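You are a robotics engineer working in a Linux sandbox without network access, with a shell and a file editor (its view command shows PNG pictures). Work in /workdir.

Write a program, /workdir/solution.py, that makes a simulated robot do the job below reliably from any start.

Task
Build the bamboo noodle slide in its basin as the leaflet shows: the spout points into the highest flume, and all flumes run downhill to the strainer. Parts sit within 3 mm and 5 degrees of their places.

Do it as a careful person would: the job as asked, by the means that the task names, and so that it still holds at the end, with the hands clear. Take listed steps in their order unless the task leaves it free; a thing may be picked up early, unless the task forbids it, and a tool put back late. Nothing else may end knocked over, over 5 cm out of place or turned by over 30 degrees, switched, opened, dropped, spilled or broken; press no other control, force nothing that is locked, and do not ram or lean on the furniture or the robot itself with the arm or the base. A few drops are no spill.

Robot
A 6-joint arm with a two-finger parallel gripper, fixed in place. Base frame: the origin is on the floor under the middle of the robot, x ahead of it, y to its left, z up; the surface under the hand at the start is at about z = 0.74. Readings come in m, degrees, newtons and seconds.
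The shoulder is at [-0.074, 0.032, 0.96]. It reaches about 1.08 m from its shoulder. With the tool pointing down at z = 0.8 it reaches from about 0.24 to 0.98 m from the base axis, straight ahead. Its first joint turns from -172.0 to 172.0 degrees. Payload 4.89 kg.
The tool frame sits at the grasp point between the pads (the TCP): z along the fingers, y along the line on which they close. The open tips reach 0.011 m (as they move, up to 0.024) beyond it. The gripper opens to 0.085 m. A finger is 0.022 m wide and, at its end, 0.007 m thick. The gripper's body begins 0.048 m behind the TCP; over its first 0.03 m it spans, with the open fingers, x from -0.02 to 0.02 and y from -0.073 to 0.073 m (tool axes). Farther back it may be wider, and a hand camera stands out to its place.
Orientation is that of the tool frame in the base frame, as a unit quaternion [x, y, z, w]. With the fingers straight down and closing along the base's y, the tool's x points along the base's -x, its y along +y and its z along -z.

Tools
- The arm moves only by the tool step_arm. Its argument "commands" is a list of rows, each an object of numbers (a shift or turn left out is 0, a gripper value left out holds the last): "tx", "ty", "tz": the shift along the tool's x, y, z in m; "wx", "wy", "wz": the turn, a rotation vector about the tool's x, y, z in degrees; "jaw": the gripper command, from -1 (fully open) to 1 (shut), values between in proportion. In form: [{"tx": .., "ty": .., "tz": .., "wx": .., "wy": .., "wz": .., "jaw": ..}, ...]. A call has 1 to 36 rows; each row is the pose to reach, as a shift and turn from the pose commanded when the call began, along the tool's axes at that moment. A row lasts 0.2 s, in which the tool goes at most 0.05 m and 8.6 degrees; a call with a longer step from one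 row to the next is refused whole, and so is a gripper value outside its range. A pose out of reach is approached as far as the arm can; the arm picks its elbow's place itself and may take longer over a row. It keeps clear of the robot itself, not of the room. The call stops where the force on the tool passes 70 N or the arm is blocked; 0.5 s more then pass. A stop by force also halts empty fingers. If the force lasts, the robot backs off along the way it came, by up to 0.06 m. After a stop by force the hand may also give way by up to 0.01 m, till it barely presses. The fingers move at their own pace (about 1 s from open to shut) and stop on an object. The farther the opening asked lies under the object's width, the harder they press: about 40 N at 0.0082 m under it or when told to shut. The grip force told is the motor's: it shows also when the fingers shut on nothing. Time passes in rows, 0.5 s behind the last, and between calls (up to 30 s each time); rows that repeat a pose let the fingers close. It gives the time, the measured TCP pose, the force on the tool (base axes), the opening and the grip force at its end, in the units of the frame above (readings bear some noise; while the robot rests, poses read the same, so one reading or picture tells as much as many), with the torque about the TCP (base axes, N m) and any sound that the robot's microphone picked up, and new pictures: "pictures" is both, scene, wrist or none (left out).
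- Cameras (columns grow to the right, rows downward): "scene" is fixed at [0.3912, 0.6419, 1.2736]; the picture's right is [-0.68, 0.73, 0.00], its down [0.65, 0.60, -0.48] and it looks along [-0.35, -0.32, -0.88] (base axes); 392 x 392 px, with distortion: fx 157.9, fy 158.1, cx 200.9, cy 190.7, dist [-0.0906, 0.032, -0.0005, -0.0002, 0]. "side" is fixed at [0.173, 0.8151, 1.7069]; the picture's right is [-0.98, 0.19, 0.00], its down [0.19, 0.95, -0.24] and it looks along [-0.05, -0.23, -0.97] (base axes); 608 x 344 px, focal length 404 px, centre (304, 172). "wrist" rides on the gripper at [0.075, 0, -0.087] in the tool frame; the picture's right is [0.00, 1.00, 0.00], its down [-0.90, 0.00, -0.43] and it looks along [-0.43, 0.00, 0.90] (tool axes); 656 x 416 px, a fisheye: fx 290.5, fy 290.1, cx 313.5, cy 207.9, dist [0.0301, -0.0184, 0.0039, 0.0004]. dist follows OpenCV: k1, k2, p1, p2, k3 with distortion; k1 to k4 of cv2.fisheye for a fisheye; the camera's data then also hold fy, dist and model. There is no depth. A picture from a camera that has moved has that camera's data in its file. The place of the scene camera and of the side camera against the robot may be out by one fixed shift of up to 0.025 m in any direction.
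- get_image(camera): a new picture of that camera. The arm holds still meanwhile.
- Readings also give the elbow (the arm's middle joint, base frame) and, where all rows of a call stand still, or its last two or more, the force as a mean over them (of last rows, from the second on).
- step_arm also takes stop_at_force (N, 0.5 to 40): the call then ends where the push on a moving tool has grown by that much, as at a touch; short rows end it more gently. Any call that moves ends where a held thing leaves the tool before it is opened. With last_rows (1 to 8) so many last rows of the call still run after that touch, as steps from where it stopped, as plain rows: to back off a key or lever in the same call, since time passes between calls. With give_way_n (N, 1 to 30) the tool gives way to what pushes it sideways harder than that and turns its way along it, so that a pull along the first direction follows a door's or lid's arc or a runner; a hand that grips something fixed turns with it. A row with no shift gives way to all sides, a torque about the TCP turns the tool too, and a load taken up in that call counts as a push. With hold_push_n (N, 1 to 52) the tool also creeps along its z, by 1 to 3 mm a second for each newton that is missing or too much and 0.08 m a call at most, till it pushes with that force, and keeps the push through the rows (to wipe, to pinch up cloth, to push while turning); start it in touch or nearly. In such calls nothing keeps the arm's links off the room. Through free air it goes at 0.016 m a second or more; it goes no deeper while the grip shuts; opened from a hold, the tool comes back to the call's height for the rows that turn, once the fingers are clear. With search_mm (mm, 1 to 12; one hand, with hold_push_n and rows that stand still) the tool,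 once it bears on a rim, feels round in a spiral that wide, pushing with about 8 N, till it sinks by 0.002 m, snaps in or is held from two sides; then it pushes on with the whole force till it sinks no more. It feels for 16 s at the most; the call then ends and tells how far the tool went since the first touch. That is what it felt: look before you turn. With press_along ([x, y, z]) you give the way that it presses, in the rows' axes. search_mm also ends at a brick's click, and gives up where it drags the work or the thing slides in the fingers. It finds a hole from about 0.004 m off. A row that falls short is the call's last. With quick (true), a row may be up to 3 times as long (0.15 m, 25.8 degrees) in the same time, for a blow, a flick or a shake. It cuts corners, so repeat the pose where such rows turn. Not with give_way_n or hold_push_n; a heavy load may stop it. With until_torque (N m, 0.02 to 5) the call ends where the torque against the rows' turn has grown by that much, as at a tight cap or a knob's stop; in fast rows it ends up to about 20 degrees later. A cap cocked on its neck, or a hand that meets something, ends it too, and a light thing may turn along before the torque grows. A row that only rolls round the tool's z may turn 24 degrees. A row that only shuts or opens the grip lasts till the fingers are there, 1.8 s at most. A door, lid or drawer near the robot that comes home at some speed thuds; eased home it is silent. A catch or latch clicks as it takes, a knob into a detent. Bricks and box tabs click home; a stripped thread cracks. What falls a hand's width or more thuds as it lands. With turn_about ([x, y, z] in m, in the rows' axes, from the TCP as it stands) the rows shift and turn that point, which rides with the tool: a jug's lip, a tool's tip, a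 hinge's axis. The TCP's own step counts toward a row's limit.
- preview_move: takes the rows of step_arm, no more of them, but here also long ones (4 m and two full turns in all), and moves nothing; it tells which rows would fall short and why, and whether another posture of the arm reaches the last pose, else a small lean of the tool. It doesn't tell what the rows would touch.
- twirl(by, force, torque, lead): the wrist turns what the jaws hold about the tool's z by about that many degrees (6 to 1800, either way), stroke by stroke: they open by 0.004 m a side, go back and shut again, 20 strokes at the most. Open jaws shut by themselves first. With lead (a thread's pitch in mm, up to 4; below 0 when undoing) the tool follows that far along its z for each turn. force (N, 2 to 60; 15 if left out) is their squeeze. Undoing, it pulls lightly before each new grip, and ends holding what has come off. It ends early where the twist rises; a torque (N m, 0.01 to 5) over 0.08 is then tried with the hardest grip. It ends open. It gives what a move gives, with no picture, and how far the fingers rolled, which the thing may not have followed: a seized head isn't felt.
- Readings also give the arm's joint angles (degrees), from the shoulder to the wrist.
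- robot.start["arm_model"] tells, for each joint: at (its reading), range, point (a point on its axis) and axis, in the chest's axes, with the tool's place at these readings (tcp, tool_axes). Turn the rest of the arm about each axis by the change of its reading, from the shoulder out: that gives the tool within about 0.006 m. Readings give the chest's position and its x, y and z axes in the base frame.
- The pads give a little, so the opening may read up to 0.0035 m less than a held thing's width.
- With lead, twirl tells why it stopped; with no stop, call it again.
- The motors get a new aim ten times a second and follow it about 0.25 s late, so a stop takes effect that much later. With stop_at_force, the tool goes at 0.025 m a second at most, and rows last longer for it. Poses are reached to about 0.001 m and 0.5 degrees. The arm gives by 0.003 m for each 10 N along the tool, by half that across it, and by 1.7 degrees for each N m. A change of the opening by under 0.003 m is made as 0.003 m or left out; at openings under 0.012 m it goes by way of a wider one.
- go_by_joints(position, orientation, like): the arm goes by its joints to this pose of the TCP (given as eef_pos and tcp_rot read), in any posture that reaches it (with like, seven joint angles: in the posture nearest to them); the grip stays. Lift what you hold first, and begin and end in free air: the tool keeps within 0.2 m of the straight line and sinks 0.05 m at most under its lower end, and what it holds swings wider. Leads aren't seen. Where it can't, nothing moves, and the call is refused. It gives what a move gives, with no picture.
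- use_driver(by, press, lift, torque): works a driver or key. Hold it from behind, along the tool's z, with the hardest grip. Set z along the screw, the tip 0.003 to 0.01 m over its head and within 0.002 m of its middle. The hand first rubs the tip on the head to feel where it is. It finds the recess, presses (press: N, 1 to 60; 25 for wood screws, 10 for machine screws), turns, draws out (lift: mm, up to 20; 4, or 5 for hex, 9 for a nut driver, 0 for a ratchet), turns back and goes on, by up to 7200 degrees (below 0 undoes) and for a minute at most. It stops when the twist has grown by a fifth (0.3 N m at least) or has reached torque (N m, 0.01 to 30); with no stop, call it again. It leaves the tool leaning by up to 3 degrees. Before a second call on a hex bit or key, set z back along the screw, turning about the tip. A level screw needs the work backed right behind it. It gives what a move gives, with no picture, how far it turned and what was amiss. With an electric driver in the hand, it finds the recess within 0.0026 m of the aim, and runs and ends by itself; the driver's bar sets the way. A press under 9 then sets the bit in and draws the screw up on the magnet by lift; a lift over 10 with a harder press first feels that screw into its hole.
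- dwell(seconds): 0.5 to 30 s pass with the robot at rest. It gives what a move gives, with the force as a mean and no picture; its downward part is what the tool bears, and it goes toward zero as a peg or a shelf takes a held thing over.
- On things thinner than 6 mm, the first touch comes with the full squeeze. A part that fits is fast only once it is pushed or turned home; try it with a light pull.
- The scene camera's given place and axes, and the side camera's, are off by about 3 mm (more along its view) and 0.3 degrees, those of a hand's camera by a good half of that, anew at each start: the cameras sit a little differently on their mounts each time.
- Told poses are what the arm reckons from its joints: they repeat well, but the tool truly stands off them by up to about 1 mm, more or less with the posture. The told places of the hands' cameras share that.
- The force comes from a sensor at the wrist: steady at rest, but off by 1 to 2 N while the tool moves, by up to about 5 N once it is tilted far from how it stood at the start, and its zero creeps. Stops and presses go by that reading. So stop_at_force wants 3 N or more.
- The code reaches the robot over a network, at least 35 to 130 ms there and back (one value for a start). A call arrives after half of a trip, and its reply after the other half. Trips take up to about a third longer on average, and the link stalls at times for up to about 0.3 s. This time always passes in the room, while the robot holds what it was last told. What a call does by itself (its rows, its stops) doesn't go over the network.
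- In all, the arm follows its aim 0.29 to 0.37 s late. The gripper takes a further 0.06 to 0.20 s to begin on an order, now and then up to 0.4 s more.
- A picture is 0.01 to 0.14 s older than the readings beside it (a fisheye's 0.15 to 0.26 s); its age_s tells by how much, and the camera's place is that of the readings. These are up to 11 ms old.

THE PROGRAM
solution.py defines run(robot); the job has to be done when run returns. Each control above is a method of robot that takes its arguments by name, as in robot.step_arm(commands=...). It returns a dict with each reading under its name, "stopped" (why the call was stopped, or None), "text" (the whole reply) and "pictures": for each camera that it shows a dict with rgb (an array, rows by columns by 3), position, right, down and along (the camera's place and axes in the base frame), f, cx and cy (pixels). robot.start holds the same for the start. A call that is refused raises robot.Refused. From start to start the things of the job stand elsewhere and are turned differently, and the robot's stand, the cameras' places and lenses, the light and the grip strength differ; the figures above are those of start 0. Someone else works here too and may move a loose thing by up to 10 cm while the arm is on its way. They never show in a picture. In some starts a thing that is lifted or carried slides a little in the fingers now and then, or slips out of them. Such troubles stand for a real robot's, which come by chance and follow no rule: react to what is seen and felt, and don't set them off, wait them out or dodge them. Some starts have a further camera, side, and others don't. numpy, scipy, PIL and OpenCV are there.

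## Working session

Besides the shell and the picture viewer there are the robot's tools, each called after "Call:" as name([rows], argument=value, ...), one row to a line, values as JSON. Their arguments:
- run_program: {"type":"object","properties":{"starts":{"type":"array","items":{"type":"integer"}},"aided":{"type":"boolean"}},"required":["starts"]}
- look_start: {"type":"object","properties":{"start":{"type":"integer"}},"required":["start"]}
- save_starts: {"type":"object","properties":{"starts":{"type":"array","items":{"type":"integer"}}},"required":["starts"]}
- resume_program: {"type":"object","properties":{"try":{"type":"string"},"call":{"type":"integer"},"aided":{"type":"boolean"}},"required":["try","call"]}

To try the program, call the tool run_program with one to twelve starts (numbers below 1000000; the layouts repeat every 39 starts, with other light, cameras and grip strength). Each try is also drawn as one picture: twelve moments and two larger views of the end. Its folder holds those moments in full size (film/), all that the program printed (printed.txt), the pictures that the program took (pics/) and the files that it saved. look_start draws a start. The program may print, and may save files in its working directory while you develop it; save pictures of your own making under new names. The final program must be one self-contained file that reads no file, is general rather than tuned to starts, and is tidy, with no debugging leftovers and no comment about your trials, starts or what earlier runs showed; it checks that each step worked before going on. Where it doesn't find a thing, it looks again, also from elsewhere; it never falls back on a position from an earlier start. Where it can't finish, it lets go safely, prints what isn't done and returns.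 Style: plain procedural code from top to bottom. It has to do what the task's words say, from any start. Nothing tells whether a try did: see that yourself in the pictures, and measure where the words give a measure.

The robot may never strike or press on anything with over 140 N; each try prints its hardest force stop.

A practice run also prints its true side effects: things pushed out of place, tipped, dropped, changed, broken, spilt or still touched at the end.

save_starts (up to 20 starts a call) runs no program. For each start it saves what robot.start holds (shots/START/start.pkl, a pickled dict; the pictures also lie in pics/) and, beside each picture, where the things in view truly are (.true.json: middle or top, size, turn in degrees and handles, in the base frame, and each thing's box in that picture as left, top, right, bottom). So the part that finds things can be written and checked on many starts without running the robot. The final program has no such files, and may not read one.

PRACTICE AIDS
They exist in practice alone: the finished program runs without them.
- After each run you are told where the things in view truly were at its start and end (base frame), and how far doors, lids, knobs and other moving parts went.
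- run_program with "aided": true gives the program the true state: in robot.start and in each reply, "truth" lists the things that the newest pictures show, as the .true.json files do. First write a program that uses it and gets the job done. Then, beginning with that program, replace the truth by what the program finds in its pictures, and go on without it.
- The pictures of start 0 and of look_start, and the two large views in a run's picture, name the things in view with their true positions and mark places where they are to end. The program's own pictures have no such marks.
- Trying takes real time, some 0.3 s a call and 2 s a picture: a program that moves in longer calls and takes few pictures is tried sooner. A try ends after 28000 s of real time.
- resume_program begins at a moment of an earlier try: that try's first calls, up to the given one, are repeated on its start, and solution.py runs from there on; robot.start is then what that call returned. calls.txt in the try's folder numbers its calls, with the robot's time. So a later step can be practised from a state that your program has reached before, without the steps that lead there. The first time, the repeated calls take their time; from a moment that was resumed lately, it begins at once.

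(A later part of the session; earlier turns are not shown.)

View /workdir/v/a.png

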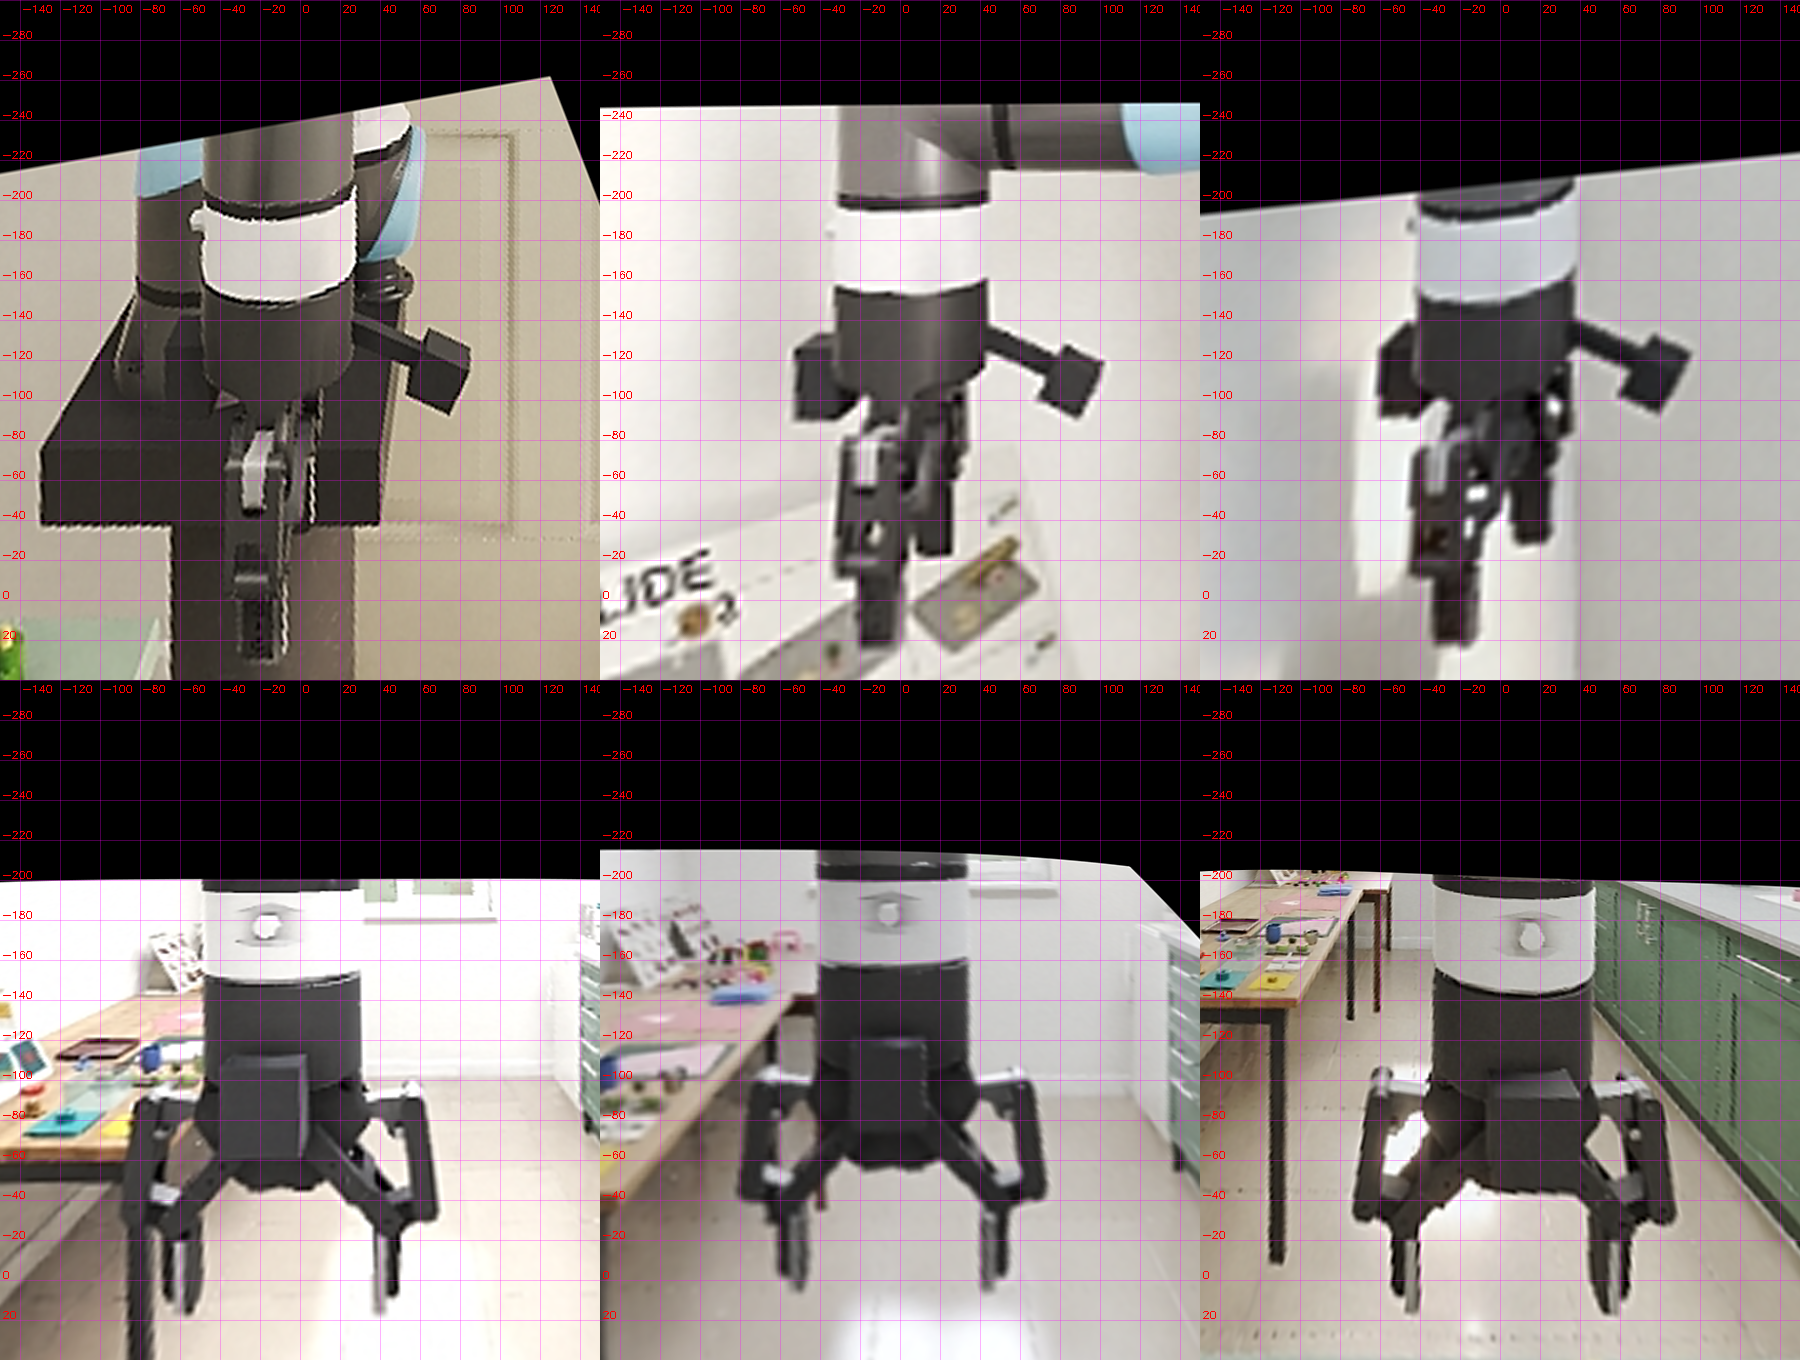

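```bash
cd /workdir; mkdir -p src; cat > src/proto.py <<'E'
import numpy as np, pickle
from scipy.spatial.transform import Rotation as Rot
LOG=[]
S={}
UP=np.array([0,0,1.])
DOWN=np.diag([1.,-1,-1])
TZ=0.74; FLOOR=0.004
BODY={'short':0.028,'medium':0.070,'tall':0.112,'riser':0.168}
WID={'short':.026,'medium':.026,'tall':.026,'riser':.026,'flume':.042,'cup':.040,'strainer':.056}
PEGS=np.array([(78.5,-70),(-3.5,-70),(88,-27.5),(88,54.5),(45.5,62),(-36.5,62),(-97.5,62)])/1000
RING=np.array([-0.0615,-0.0637])
def rz(a): return Rot.from_euler('z',a,degrees=True).as_matrix()
def ry(a): return Rot.from_euler('y',a,degrees=True).as_matrix()
def rv(v): return Rot.from_rotvec(v,degrees=True).as_matrix()
def ext(w): return np.sqrt(0.0575**2-(w/2-0.005)**2)-0.0436
def jaw(w): return float(np.clip(1-2*w/0.085,-1,1))
def boxes(w):
    e=ext(w);h=w/2
    B=[(-.02,.02,-.04,.04,-.1,-.048),(-.039,.039,-.028,.028,-.3,-.085),(-.028,.028,-.039,.039,-.3,-.085),(.03,.1,-.02,.02,-.135,-.078),(-.058,-.03,-.025,.025,-.125,-.078)]
    for s in(1,-1):
        for x,a,b,z0,z1 in((.011,h,h+.010,e-.027,e+.011),(.02,h,h+.031,-.055,e-.022),(.015,.03,.072,-.097,-.048)):
            B.append((-x,x,min(s*a,s*b),max(s*a,s*b),z0,z1))
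    B=np.array(B);return (B[:,::2]+B[:,1::2])/2,(B[:,1::2]-B[:,::2])/2
def spheres(t):
    k=t['kind']
    if k in BODY:
        L=[(0,0,z,.013) for z in np.arange(BODY[k]-.002,0,-.007)]
    elif k=='flume':
        L=[(x,y,.042-x*.105-.006,.008) for x in np.linspace(-.069,.069,19) for y in(-.014,0,.014)]+[(x,0,.013,.013) for x in(-.041,.041)]
    elif k=='cup':
        L=[(.013*np.cos(a),.013*np.sin(a),z,.008) for a in np.arange(10)*.628 for z in(.007,.023,.039)]+[(x,0,.024-(x-.02)*.3,.007) for x in(.025,.035,.044)]
    elif k=='strainer':
        L=[(.021*np.cos(a),.021*np.sin(a),z,.008) for a in np.arange(15)*.419 for z in(.007,.027)]
    elif k=='basin':
        L=[(x,y,.017,.005) for x in np.linspace(-.126,.126,37) for y in(-.104,.104)]+[(x,y,.017,.005) for x in(-.126,.126) for y in np.linspace(-.104,.104,31)]+[(x,y,.010,.006) for x,y in PEGS]
    elif k=='leaflet':
        L=[(x,-.0965+s*.589+.016,s*.808-.012,.022) for x in np.linspace(-.195,.195,21) for s in np.linspace(.01,.315,16)]
    L=np.array(L);L[:,:3]=L[:,:3]@t['R'].T+t['p'];return L
def clearance(p,R,w,obs):
    c,h=boxes(w)
    q=(obs[:,:3]-p)@R
    near=(np.abs(q[:,0])<.16)&(np.abs(q[:,1])<.13)&(q[:,2]<.09)
    if not near.any(): return .05
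    d=np.abs(q[near,None]-c)-h
    d=np.linalg.norm(np.maximum(d,0),axis=2)+np.minimum(d.max(2),0)-obs[near,3:]
    return min(d.min(),.05)
def lowest(p,R,w):
    c,h=boxes(w);return (p[2]+c@R[2]-h@np.abs(R[2])).min()
def arm(p,R):
    W=p-.242*R[:,2]-S['base']
    r=np.hypot(W[0],W[1])
    if r<.15: return None
    q1=np.arctan2(W[1],W[0])-np.arcsin(.134/r)
    a=np.array([-np.sin(q1),np.cos(q1),0])
    b=np.cross(a,R[:,2]);n=np.linalg.norm(b);b=b/n
    W1=W+.1*b-.134*a
    q6=np.degrees(np.arctan2(-b@R[:,1],b@R[:,0]))
    return np.linalg.norm(W1),q6,np.degrees(q1),n
def ok(p,R):
    a=arm(p,R);return a is not None and .135<a[0]<.808 and abs(a[1])<166 and a[3]>.35
def split(p,R):
    z=-R[:,2];ax=np.cross(UP,z);n=np.linalg.norm(ax)
    lean=ax/max(n,1e-9)*np.degrees(np.arctan2(n,z[2]))
    x=rv(-lean)@R[:,0];yaw=np.degrees(np.arctan2(x[1],x[0]))
    a=arm(p,R);mid=180+a[2]-a[1]
    return np.r_[p,lean[:2],mid+(yaw-mid+180)%360-180]
def join(s): return s[:3].copy(),rv([s[3],s[4],0])@rz(s[5])@DOWN
def note(o,tag):
    S['o']=o;S['mp']=np.array(o['eef_pos']);S['mR']=Rot.from_quat(o['tcp_rot']).as_matrix()
    o['tag']=tag;LOG.append(o)
    if o.get('pictures'): update(o)
    extra=[l for l in o['text'].split('\n') if l.split(':')[0] not in('time_s','eef_pos','tcp_rot','ft_force','ft_torque','gripper_width','grip_force','joint angles','elbow','chest position','chest axes','mean force',"joints allow a turn about the tool's z of")]
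    print('%3d %.1f'%(len(LOG),o['time_s']),tag,'err',np.round((S['mp']-S['p'])*1000,1),'F',o['ft_force'],'w',o['gripper_width'],o['grip_force'],o['stopped'] or '',extra or '')
def send(robot,poses,w=None,tag='',pic=False,**kw):
    for i in range(0,len(poses),20):
        ch=poses[i:i+20];rows=[]
        for p,R in ch:
            r=dict(zip(('tx','ty','tz','wx','wy','wz'),map(float,np.r_[S['R'].T@(p-S['p']),Rot.from_matrix(S['R'].T@R).as_rotvec(degrees=True)])))
            if w is not None:r['jaw']=jaw(w)
            rows.append(r)
        k=dict(kw)
        if pic and i+20>=len(poses):k['pictures']='wrist'
        o=robot.step_arm(commands=rows,**k)
        S['p'],S['R']=ch[-1]
        note(o,tag)
        if o['stopped'] or 'hold_push_n' in kw:
            S['p'],S['R']=S['mp'],S['mR'];break
    return o
def line(a,b):
    d=b-a;n=max(np.linalg.norm(d[:3])/.03,(np.linalg.norm(d[3:5])+abs(d[5]))/5.2,1)
    n=int(np.ceil(n));t=np.arange(1,n+1)/n;t=t*t*(3-2*t)
    return [join(a+d*u) for u in t]
def obstacles(skip=()):
    return np.vstack([spheres(t) for t in S['T'] if not any(t is s for s in skip)])
def travel(robot,p,R,w=None,held=None,tag='',pic=False):
    a=split(S['p'],S['R']);b=split(p,R)
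    obs=obstacles([held] if held else [])
    hs=None
    if held:
        hs=spheres(dict(kind=held['kind'],p=S['hp'],R=S['hR']))
    ww=max(S['o']['gripper_width'],w or 0)
    for z in np.arange(min(a[2],b[2]),1.3,.01):
        a1=a.copy();b1=b.copy();a1[2]=max(z,a[2]);b1[2]=max(z,b[2])
        good=True
        for u in np.linspace(0,1,30):
            q,Q=join(a1+(b1-a1)*u)
            if clearance(q,Q,ww,obs)<.015 or lowest(q,Q,ww)<TZ+.03: good=False;break
            if held:
                h=hs[:,:3]@Q.T+q
                if (h[:,2]-hs[:,3]).min()<TZ+.008 or (np.linalg.norm(h[:,None]-obs[:,:3],axis=2)-hs[:,3:]-obs[:,3]).min()<.012: good=False;break
        if good:break
    P=[]
    for s,t in((a,a1),(a1,b1),(b1,b)):
        if np.abs(s-t).max()>1e-6:P+=line(s,t)
    return send(robot,P+[(p,R)]*2,w,tag+' z%.2f'%z,pic)
def kind(n):
    for k in('short','medium','tall','riser','flume','cup','strainer','basin','leaflet'):
        if k in n:return k
def conv(t):
    k=kind(t['name']);R=rz(t['yaw']);p=np.array(t['centre'])-UP*t['size'][2]/2
    if k=='cup':p=p-R[:,0]*.0145
    return dict(kind=k,p=p,R=R,tilt=t['tilt'])
def update(o):
    new=[conv(t) for t in o.get('truth',[])]
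    for k in {t['kind'] for t in new}:
        A=[t for t in S['T'] if t['kind']==k];B=[t for t in new if t['kind']==k]
        while B:
            if not A: S['T'].append(B.pop());continue
            d,i,j=min((np.linalg.norm(a['p']-b['p']),i,j) for i,a in enumerate(A) for j,b in enumerate(B))
            a=A.pop(i);b=B.pop(j)
            if d>.003 or b['tilt']>1: print('   MOVED',k,np.round(a['p'],3),np.round((b['p']-a['p'])*1000,1),'tilt',b['tilt'])
            a.update(b)
def grasps(t):
    k=t['kind'];w=WID[k];G=[]
    if k in BODY: h=max(BODY[k]-.014,.026);yaws=range(0,360,10);tilts=(0,12,-12,24,-24,36,-36)
    elif k=='flume': h=.046;yaws=(0,180);tilts=(0,12,-12,24,-24)
    elif k=='cup': h=.040;yaws=(0,180,30,-30,150,-150);tilts=(0,12,-12,24,-24)
    else: h=.034;yaws=range(0,360,10);tilts=(0,12,-12,24,-24)
    for y in yaws:
        for tl in tilts:
            R=rz(y)@ry(tl)@DOWN
            G.append((UP*h-R[:,2]*(ext(w)-.008),R,abs(tl)))
    return G
def plan(t,goal):
    obs=obstacles([t]);w=WID[t['kind']];best=None
    gs=[(goal[0],goal[1]@rz(a)) for a in (range(0,360,15) if t['kind'] not in('flume','cup') else [0])]
    C=[]
    for gp,gR,tl in grasps(t):
        p=t['p']+t['R']@gp;R=t['R']@gR
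        if not(ok(p,R) and ok(p+UP*.06,R)) or lowest(p,R,w)<TZ+.003:continue
        c=clearance(p,R,w+.016,obs)
        C.append((min(c,.012)*1000-tl*.15-abs(arm(p,R)[1])*.01,c,gp,gR,p,R,tl))
    C.sort(key=lambda c:-c[0])
    for s,c,gp,gR,p,R,tl in C[:40]:
        for q,Q in gs:
            p2=q+Q@gp;R2=Q@gR
            if not ok(p2,R2):continue
            c2=clearance(p2,R2,w+.012,obs)
            s2=s+min(c2,.008)*1000-abs(split(p,R)[5]-split(p2,R2)[5])*.005
            if best is None or s2>best[0]:best=(s2,c,c2,tl,p,R,p2,R2,gp,gR)
    return best
def steps():
    B=[t for t in S['T'] if t['kind']=='basin'][0]
    def at(xy,z,yaw=0):return B['p']+B['R']@np.r_[xy,FLOOR+z],B['R']@rz(yaw)
    L=[('strainer',at(RING,0))]
    for i,(k,yaw) in enumerate((('short',180),('medium',-90),('tall',0))):
        L+=[(k,at(PEGS[2*i],0)),(k,at(PEGS[2*i+1],0)),('flume',at(PEGS[2*i:2*i+2].mean(0),BODY[k],yaw))]
    return L+[('riser',at(PEGS[6],0)),('cup',at(PEGS[6],BODY['riser']))]
def run(robot):
    try: main(robot)
    finally: pickle.dump(LOG,open('log.pkl','wb'))
def main(robot):
    st=robot.start
    S['base']=np.array(st['chest position'])+st['arm_model']['point'][0]
    S['p']=np.array(st['eef_pos']);S['R']=Rot.from_quat(st['tcp_rot']).as_matrix();S['T']=[]
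    note(st,'start');LOG.pop()
    print(arm(S['p'],S['R']),st['joint angles'])
    B=[t for t in S['T'] if t['kind']=='basin'][0]
    u=B['R'][:,0]*(1 if B['R'][:,0]@B['p']<0 else -1);v=np.cross(UP,u)
    yaw=np.degrees(np.arctan2(-v[1],-v[0]))
    for a,b,dy,z in((0,.0,0,.34),(.2,.02,0,.32),(.2,-.08,90,.32),(-.18,-.05,-90,.3),(-.16,.02,0,.3),(0,0,-70,.16),(0,0,0,.16),(0,0,90,.16)):
        travel(robot,B['p']+a*u+b*v+UP*z,rz(yaw+dy)@DOWN,tag='survey',pic=True)
    for i in range(12):
        k,goal=steps()[i]
        for attempt in range(3):
            C=[(plan(t,goal),t) for t in S['T'] if t['kind']==k and not t.get('done')]
            (s,c,c2,tl,p,R,p2,R2,gp,gR),t=max([c for c in C if c[0]],key=lambda c:c[0][0])
            print('STEP',i,k,'clear %.1f %.1f tilt %d'%(c*1000,c2*1000,tl))
            was=t['p'].copy()
            travel(robot,p+UP*.06,R,.085,tag='pre '+k,pic=True)
            if np.linalg.norm(t['p']-was)<.002:break
        w=WID[k]
        send(robot,[(S['p'],S['R'])],w+.016,'open')
        send(robot,line(split(S['p'],S['R']),split(p,R))+[(p,R)],tag='down')
        o=send(robot,[(p,R)],0,'grip')
        S['hR']=gR.T;S['hp']=-gR.T@gp
        o=travel(robot,p2+UP*.02,R2,held=t,tag='carry '+k,pic=True)
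        if o['stopped'] or o['gripper_width']<w-.008:
            send(robot,[(S['p'],S['R'])]*8,tag='lost',pic=True)
            send(robot,line(split(S['p'],S['R']),split(S['p']+UP*.1,S['R']))+[(S['p']+UP*.1,S['R'])]*3,.085,tag='lost',pic=True)
            print('LOST',[t for t in S['o']['truth'] if kind(t['name'])==k]);return
        p2=steps()[i][1][0]-goal[0]+p2
        o=send(robot,[(p2+UP*z,R2) for z in np.arange(.018,-.006,-.002)],tag='insert',stop_at_force=8)
        print('   dz %.1f'%((S['mp'][2]-p2[2])*1000),np.round((S['mp']-p2)*1000,1))
        o=send(robot,[(S['p'],S['R'])]*6,tag='press',hold_push_n=20,press_along=[float(x) for x in -S['R'][2]])
        print('   dz %.1f'%((S['mp'][2]-p2[2])*1000),np.round((S['mp']-p2)*1000,1))
        q=S['mp']+UP*.0003
        send(robot,[(S['p']+UP*.005,S['R'])]*2,tag='ease')
        send(robot,[(S['p'],S['R'])],w+.012,'release')
        t['p']=steps()[i][1][0];t['done']=True
        q=S['p']+UP*.06
        send(robot,line(split(S['p'],S['R']),split(q,S['R']))+[(q,S['R'])]*2,tag='after '+k,pic=True)
    travel(robot,B['p']+UP*.33,rz(yaw)@DOWN,.085,tag='end',pic=True)
E
cp src/proto.py solution.py
```

```text
(no output)
```

Call:
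run_program(starts=[0], aided=true)

```text
start 0: the program ran to its end; ended at 49 s after 16 calls; force stops 0; side effects: none; picture: runs/005_start0/film.png
truly, at the start (base frame, m): somen slide basin middle [0.252, 0.562, 0.75], turned -90.0 degrees; short bamboo post middle [0.14, 0.401, 0.759], turned 100.0 degrees; short bamboo post middle [0.139, 0.319, 0.759], turned 142.0 degrees; bamboo flume middle [0.063, 0.545, 0.765], turned -91.0 degrees; medium bamboo post middle [0.254, 0.328, 0.78], turned 179.0 degrees; medium bamboo post middle [0.308, 0.357, 0.78], turned 116.0 degrees; bamboo flume middle [0.286, 0.749, 0.765], turned -1.0 degrees; tall bamboo post middle [0.223, 0.398, 0.801], turned -73.0 degrees; tall bamboo post middle [0.202, 0.31, 0.801], turned -63.0 degrees; bamboo flume middle [0.275, 0.813, 0.765], turned 4.0 degrees; bamboo riser middle [0.353, 0.279, 0.829], turned -66.0 degrees; spout cup middle [0.058, 0.673, 0.763], turned -150.0 degrees; noodle strainer middle [0.143, 0.787, 0.757], turned -26.0 degrees; slide leaflet middle [0.48, 0.556, 0.873], turned -88.0 degrees
truly, at the end (base frame, m): somen slide basin middle [0.252, 0.562, 0.751], turned -90.0 degrees; short bamboo post middle [0.14, 0.401, 0.759], turned 100.0 degrees; short bamboo post middle [0.139, 0.319, 0.759], turned 142.0 degrees; bamboo flume middle [0.063, 0.545, 0.765], turned -91.0 degrees; medium bamboo post middle [0.254, 0.328, 0.78], turned 179.0 degrees; medium bamboo post middle [0.308, 0.357, 0.78], turned 116.0 degrees; bamboo flume middle [0.288, 0.705, 0.769], turned -4.0 degrees; tall bamboo post middle [0.223, 0.398, 0.801], turned -73.0 degrees; tall bamboo post middle [0.202, 0.31, 0.801], turned -63.0 degrees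; bamboo flume middle [0.275, 0.815, 0.765], turned 9.0 degrees; bamboo riser middle [0.353, 0.279, 0.829], turned -66.0 degrees; spout cup middle [0.058, 0.673, 0.763], turned -150.0 degrees; noodle strainer middle [0.143, 0.787, 0.757], turned -26.0 degrees; slide leaflet middle [0.48, 0.556, 0.873], turned -88.0 degrees
  1 0.0 start err [0. 0. 0.] F [0.0, 0.0, 0.0] w 0.0851 0.0  
(np.float64(0.556792238135213), np.float64(76.60584611200493), np.float64(76.60584611200493), np.float64(1.0)) [76.6, 15.1, 0.0, 94.2, 109.3, 90.0, 76.6]
  1 2.5 survey z1.00 err [ 0.  -0.2  0.4] F [-0.3, -0.2, 0.6] w 0.0851 0.1  
  2 5.1 survey z1.06 err [-0.  -0.2  0.3] F [-0.3, 0.4, 0.7] w 0.0851 0.1  
  3 8.4 survey z1.06 err [28.7 -0.2  0.2] F [0.4, 0.3, 0.7] w 0.0851 0.0  ["out of reach, approached as far as the arm can: row 13 (row 13: the arm would meet the robot's body; short by 0.01 m and 9.0 degrees)"]
  4 13.1 survey z1.04 err [127.9 -31.3   0.3] F [-0.4, 0.2, 0.3] w 0.0851 0.0  
  5 17.2 survey z1.04 err [ 1.917e+02 -5.150e+01  1.000e-01] F [0.2, 0.5, 0.5] w 0.0851 0.1  
  6 22.0 survey z1.04 err [176.1 -79.7   0.2] F [-0.2, 0.5, 0.4] w 0.0851 0.1  
  7 25.9 survey z0.90 err [108.4 -54.6   0.2] F [-0.2, 0.4, 0.7] w 0.0851 0.1  
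  8 29.9 survey z0.90 err [107.9 -55.1   0.2] F [0.3, -0.2, 0.5] w 0.0851 0.0  
  9 34.6 survey z0.90 err [108.  -55.    0.4] F [0.1, -0.1, 0.3] w 0.0851 0.1  
STEP 0 strainer clear 14.6 12.8 tilt 0
 10 38.4 pre strainer z0.84 err [217.8 -30.    0.3] F [-0.2, -0.3, 0.6] w 0.0851 0.0  
 11 39.7 open err [217.8 -30.    0.3] F [-0.2, -0.4, 0.5] w 0.0724 0.1  
 12 41.3 down err [ 2.175e+02 -3.070e+01  2.000e-01] F [-0.1, 0.2, 1.1] w 0.0724 0.2  
 13 43.0 grip err [217.5 -30.7   0.5] F [-0.2, 0.2, 1.5] w 0.042 40.2  
   MOVED flume [0.286 0.749 0.74 ] [  2. -44.   4.] tilt 31
 14 45.0 carry strainer z0.82 err [145.9 -10.   17.1] F [0.0, 0.2, 0.1] w 0.0 16.5 stopped in row 7: the held thing left the tool; the commanded pose is now the measured one ['stopped in row 7: the held thing left the tool; the commanded pose is now the measured one']
   MOVED flume [0.288 0.705 0.744] [0. 0. 0.] tilt 31
 15 47.3 lost err [0. 0. 0.] F [-0.1, 0.4, 0.4] w 0.0 21.7  
   MOVED flume [0.288 0.705 0.744] [0. 0. 0.] tilt 31
 16 49.5 lost err [-0.1 -0.4  0.1] F [0.0, -0.2, 0.6] w 0.0851 0.1  
LOST [{'name': 'noodle strainer', 'centre': [0.143, 0.787, 0.757], 'size': [0.056, 0.056, 0.034], 'yaw': -26.0, 'tilt': 0, 'foot_top_z': [0.74, 0.774]}]
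```

```bash
cd /workdir; python3 - <<'E'
import pickle,numpy as np
L=pickle.load(open('runs/005_start0/log.pkl','rb'))
for o in L[1:4]: print(o['text']);print({k:v for k,v in o.items() if k not in('text','pictures','truth')})
E
```

```text
time_s: 5.1
eef_pos: [0.272, 0.3618, 1.0598]
tcp_rot: [0.0, 1.0, 0.0, 0.0]
ft_force: [-0.3, 0.4, 0.7]
mean force: [-0.14, -0.12, 0.54]
ft_torque: [-0.06, -0.04, 0.01]
gripper_width: 0.0851
grip_force: 0.1
joint angles: [41.0, -11.9, 0.0, 112.7, 100.9, 90.0, 41.0]
elbow: [-0.0099, -0.052, 1.376]
joints allow a turn about the tool's z of: [130.0, -210.0]
chest position: [0.0001, -0.0, 0.96]
chest axes: [[1.0, 0.0, 0.0], [0.0, 1.0, 0.0], [0.0, 0.0, 1.0]]
{'stopped': None, 'time_s': 5.1, 'eef_pos': [0.272, 0.3618, 1.0598], 'tcp_rot': [0.0, 1.0, 0.0, 0.0], 'ft_force': [-0.3, 0.4, 0.7], 'mean force': [-0.14, -0.12, 0.54], 'ft_torque': [-0.06, -0.04, 0.01], 'gripper_width': 0.0851, 'grip_force': 0.1, 'joint angles': [41.0, -11.9, 0.0, 112.7, 100.9, 90.0, 41.0], 'elbow': [-0.0099, -0.052, 1.376], "joints allow a turn about the tool's z of": [130.0, -210.0], 'chest position': [0.0001, -0.0, 0.96], 'chest axes': [[1.0, 0.0, 0.0], [0.0, 1.0, 0.0], [0.0, 0.0, 1.0]], 'tag': 'survey z1.06'}
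time_s: 8.4
eef_pos: [0.2007, 0.3618, 1.0597]
tcp_rot: [-0.531, 0.848, -0.003, 0.001]
ft_force: [0.4, 0.3, 0.7]
ft_torque: [-0.04, 0.06, 0.0]
gripper_width: 0.0851
grip_force: 0.0
joint angles: [48.7, -16.6, 0.0, 116.2, 99.6, 90.3, -15.3]
elbow: [-0.0252, -0.087, 1.3668]
out of reach, approached as far as the arm can: row 13 (row 13: the arm would meet the robot's body; short by 0.01 m and 9.0 degrees)
joints allow a turn about the tool's z of: [190.0, -160.0]
chest position: [0.0001, -0.0, 0.96]
chest axes: [[1.0, 0.0, 0.0], [0.0, 1.0, 0.0], [0.0, 0.0, 1.0]]
{'stopped': None, 'time_s': 8.4, 'eef_pos': [0.2007, 0.3618, 1.0597], 'tcp_rot': [-0.531, 0.848, -0.003, 0.001], 'ft_force': [0.4, 0.3, 0.7], 'ft_torque': [-0.04, 0.06, 0.0], 'gripper_width': 0.0851, 'grip_force': 0.0, 'joint angles': [48.7, -16.6, 0.0, 116.2, 99.6, 90.3, -15.3], 'elbow': [-0.0252, -0.087, 1.3668], 'out of reach, approached as far as the arm can': "row 13 (row 13: the arm would meet the robot's body; short by 0.01 m and 9.0 degrees)", "joints allow a turn about the tool's z of": [190.0, -160.0], 'chest position': [0.0001, -0.0, 0.96], 'chest axes': [[1.0, 0.0, 0.0], [0.0, 1.0, 0.0], [0.0, 0.0, 1.0]], 'tag': 'survey z1.06'}
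time_s: 13.1
eef_pos: [0.3181, 0.5611, 1.0477]
tcp_rot: [0.384, 0.923, -0.002, -0.003]
ft_force: [-0.4, 0.2, 0.3]
ft_torque: [-0.04, -0.05, 0.0]
gripper_width: 0.0851
grip_force: 0.0
joint angles: [52.6, 16.3, 0.0, 85.1, 101.2, 89.7, 97.8]
elbow: [0.127, 0.0989, 1.3681]
joints allow a turn about the tool's z of: [70.0, -270.0]
chest position: [0.0001, -0.0, 0.96]
chest axes: [[1.0, 0.0, 0.0], [0.0, 1.0, 0.0], [0.0, 0.0, 1.0]]
{'stopped': None, 'time_s': 13.1, 'eef_pos': [0.3181, 0.5611, 1.0477], 'tcp_rot': [0.384, 0.923, -0.002, -0.003], 'ft_force': [-0.4, 0.2, 0.3], 'ft_torque': [-0.04, -0.05, 0.0], 'gripper_width': 0.0851, 'grip_force': 0.0, 'joint angles': [52.6, 16.3, 0.0, 85.1, 101.2, 89.7, 97.8], 'elbow': [0.127, 0.0989, 1.3681], "joints allow a turn about the tool's z of": [70.0, -270.0], 'chest position': [0.0001, -0.0, 0.96], 'chest axes': [[1.0, 0.0, 0.0], [0.0, 1.0, 0.0], [0.0, 0.0, 1.0]], 'tag': 'survey z1.04'}
```

View /workdir/runs/005_start0/film.png

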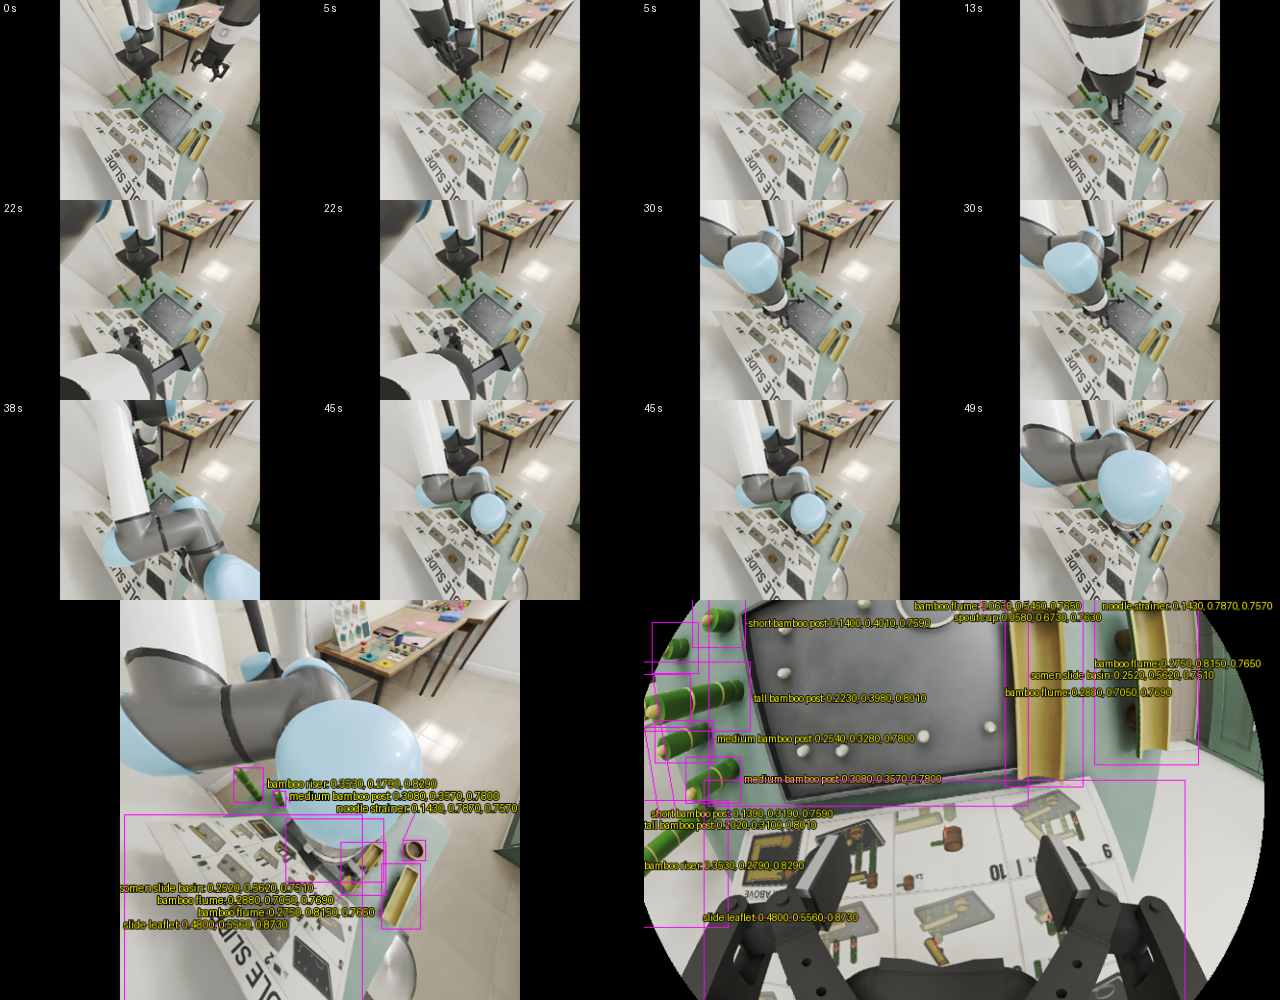

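```bash
cd /workdir; cat > solution.py <<'E'
import numpy as np, pickle
from scipy.spatial.transform import Rotation as Rot
def rz(a): return Rot.from_euler('z',a,degrees=True).as_matrix()
DOWN=np.diag([1.,-1,-1])
def run(robot):
    st=robot.start
    p0=np.array(st['eef_pos']);R0=Rot.from_quat(st['tcp_rot']).as_matrix()
    def rows(P):
        return [dict(zip(('tx','ty','tz','wx','wy','wz'),map(float,np.r_[R0.T@(p-p0),Rot.from_matrix(R0.T@R).as_rotvec(degrees=True)]))) for p,R in P]
    for z in (0.765,0.85,0.95,1.06):
        for az in (-15,0,15,30,45,60,75,90,105):
            out=[]
            for dy in (180,100,260):
                d=np.array([np.cos(np.radians(az)),np.sin(np.radians(az)),0])
                R=rz(az+dy)@DOWN
                rs=np.arange(.5,.14,-.015)
                P=[(np.array([.06,0,z])+d*r,R) for r in rs]
                P=[(np.array([.06,0,1.])+.55*np.array([np.cos(np.radians(az/2+40)),np.sin(np.radians(az/2+40)),0]),rz(az/2+40+dy)@DOWN)]+P
                try:
                    o=robot.preview_move(commands=rows(P))
                    print(z,az,dy,o['text'][:330].replace('\n',' | '))
                except robot.Refused as e: print('REF',e)
    print(o)
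E
```

```text
(no output)
```

Call:
run_program(starts=[0], aided=true)

```text
start 0: the program ran to its end; ended at 9 s after 108 calls; force stops 0; side effects: none; picture: runs/006_start0/film.png
truly, at the start (base frame, m): somen slide basin middle [0.252, 0.562, 0.75], turned -90.0 degrees; short bamboo post middle [0.14, 0.401, 0.759], turned 100.0 degrees; short bamboo post middle [0.139, 0.319, 0.759], turned 142.0 degrees; bamboo flume middle [0.063, 0.545, 0.765], turned -91.0 degrees; medium bamboo post middle [0.254, 0.328, 0.78], turned 179.0 degrees; medium bamboo post middle [0.308, 0.357, 0.78], turned 116.0 degrees; bamboo flume middle [0.286, 0.749, 0.765], turned -1.0 degrees; tall bamboo post middle [0.223, 0.398, 0.801], turned -73.0 degrees; tall bamboo post middle [0.202, 0.31, 0.801], turned -63.0 degrees; bamboo flume middle [0.275, 0.813, 0.765], turned 4.0 degrees; bamboo riser middle [0.353, 0.279, 0.829], turned -66.0 degrees; spout cup middle [0.058, 0.673, 0.763], turned -150.0 degrees; noodle strainer middle [0.143, 0.787, 0.757], turned -26.0 degrees; slide leaflet middle [0.48, 0.556, 0.873], turned -88.0 degrees
truly, at the end (base frame, m): somen slide basin middle [0.252, 0.562, 0.75], turned -90.0 degrees; short bamboo post middle [0.14, 0.401, 0.759], turned 100.0 degrees; short bamboo post middle [0.139, 0.319, 0.759], turned 142.0 degrees; bamboo flume middle [0.063, 0.545, 0.765], turned -91.0 degrees; medium bamboo post middle [0.254, 0.328, 0.78], turned 179.0 degrees; medium bamboo post middle [0.308, 0.357, 0.78], turned 116.0 degrees; bamboo flume middle [0.286, 0.749, 0.765], turned -1.0 degrees; tall bamboo post middle [0.223, 0.398, 0.801], turned -73.0 degrees; tall bamboo post middle [0.202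, 0.31, 0.801], turned -63.0 degrees; bamboo flume middle [0.275, 0.813, 0.765], turned 4.0 degrees; bamboo riser middle [0.353, 0.279, 0.829], turned -66.0 degrees; spout cup middle [0.058, 0.673, 0.763], turned -150.0 degrees; noodle strainer middle [0.143, 0.787, 0.757], turned -26.0 degrees; slide leaflet middle [0.48, 0.556, 0.873], turned -88.0 degrees
 13, 14, 15, 16, 17, 18, 19, 20, 21, 22, 23, 24, 25 (row 2: joint 6 at its end (1 is at the shoulder); short by 0.035 m and 85.0 degrees; another posture of the arm reaches the last pose)', 'would fall short': 'row 2, 3, 4, 5, 6, 7, 8, 9, 10, 11, 12, 13, 14, 15, 16, 17, 18, 19, 20, 21, 22, 23, 24, 25 (row 2: joint 6 at its end (1 is at the shoulder); short by 0.035 m and 85.0 degrees; another posture of the arm reaches the last pose)', 'truth': [{'name': 'somen slide basin', 'centre': [0.252, 0.562, 0.75], 'size': [0.258, 0.214, 0.021], 'yaw': -90.0, 'tilt': 0, 'foot_top_z': [0.74, 0.761]}, {'name': 'short bamboo post', 'centre': [0.14, 0.401, 0.759], 'size': [0.026, 0.026, 0.039], 'yaw': 100.0, 'tilt': 0, 'foot_top_z': [0.74, 0.779]}, {'name': 'short bamboo post', 'centre': [0.139, 0.319, 0.759], 'size': [0.026, 0.026, 0.039], 'yaw': 142.0, 'tilt': 0, 'foot_top_z': [0.74, 0.779]}, {'name': 'bamboo flume', 'centre': [0.063, 0.545, 0.765], 'size': [0.15, 0.042, 0.05], 'yaw': -91.0, 'tilt': 0, 'foot_top_z': [0.74, 0.79]}, {'name': 'medium bamboo post', 'centre': [0.254, 0.328, 0.78], 'size': [0.026, 0.026, 0.081], 'yaw': 179.0, 'tilt': 0, 'foot_top_z': [0.74, 0.821]}, {'name': 'medium bamboo post', 'centre': [0.308, 0.357, 0.78], 'size': [0.026, 0.026, 0.081], 'yaw': 116.0, 'tilt': 0, 'foot_top_z': [0.74, 0.821]}, {'name': 'bamboo flume', 'centre': [0.286, 0.749, 0.765], 'size': [0.15, 0.042, 0.05], 'yaw': -1.0, 'tilt':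 0, 'foot_top_z': [0.74, 0.79]}, {'name': 'tall bamboo post', 'centre': [0.223, 0.398, 0.801], 'size': [0.026, 0.026, 0.123], 'yaw': -73.0, 'tilt': 0, 'foot_top_z': [0.74, 0.863]}, {'name': 'tall bamboo post', 'centre': [0.202, 0.31, 0.801], 'size': [0.026, 0.026, 0.123], 'yaw': -63.0, 'tilt': 0, 'foot_top_z': [0.74, 0.863]}, {'name': 'bamboo flume', 'centre': [0.275, 0.813, 0.765], 'size': [0.15, 0.042, 0.05], 'yaw': 4.0, 'tilt': 0, 'foot_top_z': [0.74, 0.79]}, {'name': 'bamboo riser', 'centre': [0.353, 0.279, 0.829], 'size': [0.026, 0.026, 0.179], 'yaw': -66.0, 'tilt': 0, 'foot_top_z': [0.74, 0.919]}, {'name': 'spout cup', 'centre': [0.058, 0.673, 0.763], 'size': [0.069, 0.04, 0.046], 'yaw': -150.0, 'tilt': 0, 'foot_top_z': [0.74, 0.786]}, {'name': 'noodle strainer', 'centre': [0.143, 0.787, 0.757], 'size': [0.056, 0.056, 0.034], 'yaw': -26.0, 'tilt': 0, 'foot_top_z': [0.74, 0.774]}, {'name': 'slide leaflet', 'centre': [0.48, 0.556, 0.873], 'size': [0.42, 0.193, 0.265], 'yaw': -88.0, 'tilt': 0, 'foot_top_z': [0.74, 1.005]}], 'pictures': {}}
```

```bash
cd /workdir; python3 - <<'E'
import re
for l in open('runs/006_start0/printed.txt'):
    m=re.match(r'([\d.]+) (-?\d+) (\d+) (.*)',l)
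    if not m: continue
    t=m.group(4)
    r=re.search(r'\(row (\d+): ([^;]*)',t)
    print(m.group(1),m.group(2),m.group(3),('r=%.3f %s'%(.5-(int(r.group(1))-2)*.015,r.group(2)[:28]) if r else t[:80]),end=' | ' if m.group(3)!='260' else '\n')
E
head -c 600 runs/006_start0/printed.txt
```

```text
0.765 -15 180 r=0.260 the arm would meet the robot | 0.765 -15 100 r=0.260 the arm would meet the robot | 0.765 -15 260 r=0.260 the arm would meet the robot
0.765 0 180 r=0.260 the arm would meet the robot | 0.765 0 100 r=0.260 the arm would meet the robot | 0.765 0 260 r=0.260 the arm would meet the robot
0.765 15 180 r=0.260 the arm would meet the robot | 0.765 15 100 r=0.260 the arm would meet the robot | 0.765 15 260 r=0.260 the arm would meet the robot
0.765 30 180 r=0.260 the arm would meet the robot | 0.765 30 100 r=0.260 the arm would meet the robot | 0.765 30 260 r=0.260 the arm would meet the robot
0.765 45 180 r=0.260 the arm would meet the robot | 0.765 45 100 r=0.260 the arm would meet the robot | 0.765 45 260 r=0.260 the arm would meet the robot
0.765 60 180 r=0.260 the arm would meet the robot | 0.765 60 100 r=0.260 the arm would meet the robot | 0.765 60 260 r=0.260 the arm would meet the robot
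0.765 75 180 r=0.260 the arm would meet the robot | 0.765 75 100 r=0.260 the arm would meet the robot | 0.765 75 260 r=0.260 the arm would meet the robot
0.765 90 180 r=0.260 the arm would meet the robot | 0.765 90 100 r=0.260 the arm would meet the robot | 0.765 90 260 r=0.260 the arm would meet the robot
0.765 105 180 r=0.260 the arm would meet the robot | 0.765 105 100 r=0.260 the arm would meet the robot | 0.765 105 260 r=0.500 joint 6 at its end (1 is at 
0.85 -15 180 r=0.215 the arm would meet the robot | 0.85 -15 100 r=0.215 the arm would meet the robot | 0.85 -15 260 r=0.215 the arm would meet the robot
0.85 0 180 r=0.215 the arm would meet the robot | 0.85 0 100 r=0.215 the arm would meet the robot | 0.85 0 260 r=0.215 the arm would meet the robot
0.85 15 180 r=0.215 the arm would meet the robot | 0.85 15 100 r=0.215 the arm would meet the robot | 0.85 15 260 r=0.215 the arm would meet the robot
0.85 30 180 r=0.215 the arm would meet the robot | 0.85 30 100 r=0.215 the arm would meet the robot | 0.85 30 260 r=0.215 the arm would meet the robot
0.85 45 180 r=0.215 the arm would meet the robot | 0.85 45 100 r=0.215 the arm would meet the robot | 0.85 45 260 r=0.215 the arm would meet the robot
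0.85 60 180 r=0.215 the arm would meet the robot | 0.85 60 100 r=0.215 the arm would meet the robot | 0.85 60 260 r=0.215 the arm would meet the robot
0.85 75 180 r=0.275 the arm would meet the robot | 0.85 75 100 r=0.275 the arm would meet the robot | 0.85 75 260 r=0.275 the arm would meet the robot
0.85 90 180 r=0.275 the arm would meet the robot | 0.85 90 100 r=0.275 the arm would meet the robot | 0.85 90 260 r=0.275 the arm would meet the robot
0.85 105 180 r=0.305 the arm would meet the robot | 0.85 105 100 r=0.305 the arm would meet the robot | 0.85 105 260 r=0.500 joint 6 at its end (1 is at 
0.95 -15 180 r=0.185 the arm would meet the robot | 0.95 -15 100 r=0.170 the arm would meet the robot | 0.95 -15 260 r=0.185 the arm would meet the robot
0.95 0 180 r=0.185 the arm would meet the robot | 0.95 0 100 r=0.170 the arm would meet the robot | 0.95 0 260 r=0.185 the arm would meet the robot
0.95 15 180 r=0.185 the arm would meet the robot | 0.95 15 100 r=0.170 the arm would meet the robot | 0.95 15 260 r=0.185 the arm would meet the robot
0.95 30 180 r=0.185 the arm would meet the robot | 0.95 30 100 r=0.170 the arm would meet the robot | 0.95 30 260 r=0.185 the arm would meet the robot
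0.95 45 180 r=0.185 the arm would meet the robot | 0.95 45 100 r=0.170 the arm would meet the robot | 0.95 45 260 r=0.185 the arm would meet the robot
0.95 60 180 r=0.320 the arm would meet the robot | 0.95 60 100 r=0.320 the arm would meet the robot | 0.95 60 260 r=0.320 the arm would meet the robot
0.95 75 180 r=0.350 the arm would meet the robot | 0.95 75 100 r=0.350 the arm would meet the robot | 0.95 75 260 r=0.350 the arm would meet the robot
0.95 90 180 r=0.350 the arm would meet the robot | 0.95 90 100 r=0.350 the arm would meet the robot | 0.95 90 260 r=0.350 the arm would meet the robot
0.95 105 180 r=0.380 the arm would meet the robot | 0.95 105 100 r=0.380 the arm would meet the robot | 0.95 105 260 r=0.500 joint 6 at its end (1 is at 
1.06 -15 180 every row is in reach | 1.06 -15 100 every row is in reach | 1.06 -15 260 every row is in reach
1.06 0 180 every row is in reach | 1.06 0 100 every row is in reach | 1.06 0 260 every row is in reach
1.06 15 180 every row is in reach | 1.06 15 100 every row is in reach | 1.06 15 260 every row is in reach
1.06 30 180 every row is in reach | 1.06 30 100 every row is in reach | 1.06 30 260 every row is in reach
1.06 45 180 every row is in reach | 1.06 45 100 every row is in reach | 1.06 45 260 every row is in reach
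1.06 60 180 r=0.365 the arm would meet the robot | 1.06 60 100 r=0.365 the arm would meet the robot | 1.06 60 260 r=0.365 the arm would meet the robot
1.06 75 180 r=0.380 the arm would meet the robot | 1.06 75 100 r=0.380 the arm would meet the robot | 1.06 75 260 r=0.380 the arm would meet the robot
1.06 90 180 r=0.380 the arm would meet the robot | 1.06 90 100 r=0.380 the arm would meet the robot | 1.06 90 260 r=0.380 the arm would meet the robot
1.06 105 180 r=0.410 the arm would meet the robot | 1.06 105 100 r=0.410 the arm would meet the robot | 1.06 105 260 r=0.500 joint 6 at its end (1 is at 
0.765 -15 180 would fall short: row 18, 19, 20, 21, 22, 23, 24, 25 (row 18: the arm would meet the robot's body; short by 0.014 m and 0.0 degrees; no clear posture reaches the last pose from here; it does with the tool turned by [4.0, 14.0, 0.0] degrees about the base axes)
0.765 -15 100 would fall short: row 18, 19, 20, 21, 22, 23, 24, 25 (row 18: the arm would meet the robot's body; short by 0.014 m and 0.0 degrees; no clear posture reaches the last pose from here)
0.765 -15 260 would fall short: row 18, 19, 20, 21, 22, 23, 24, 25 (row 18: the arm would meet the robot's body; short by 0.014 
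```

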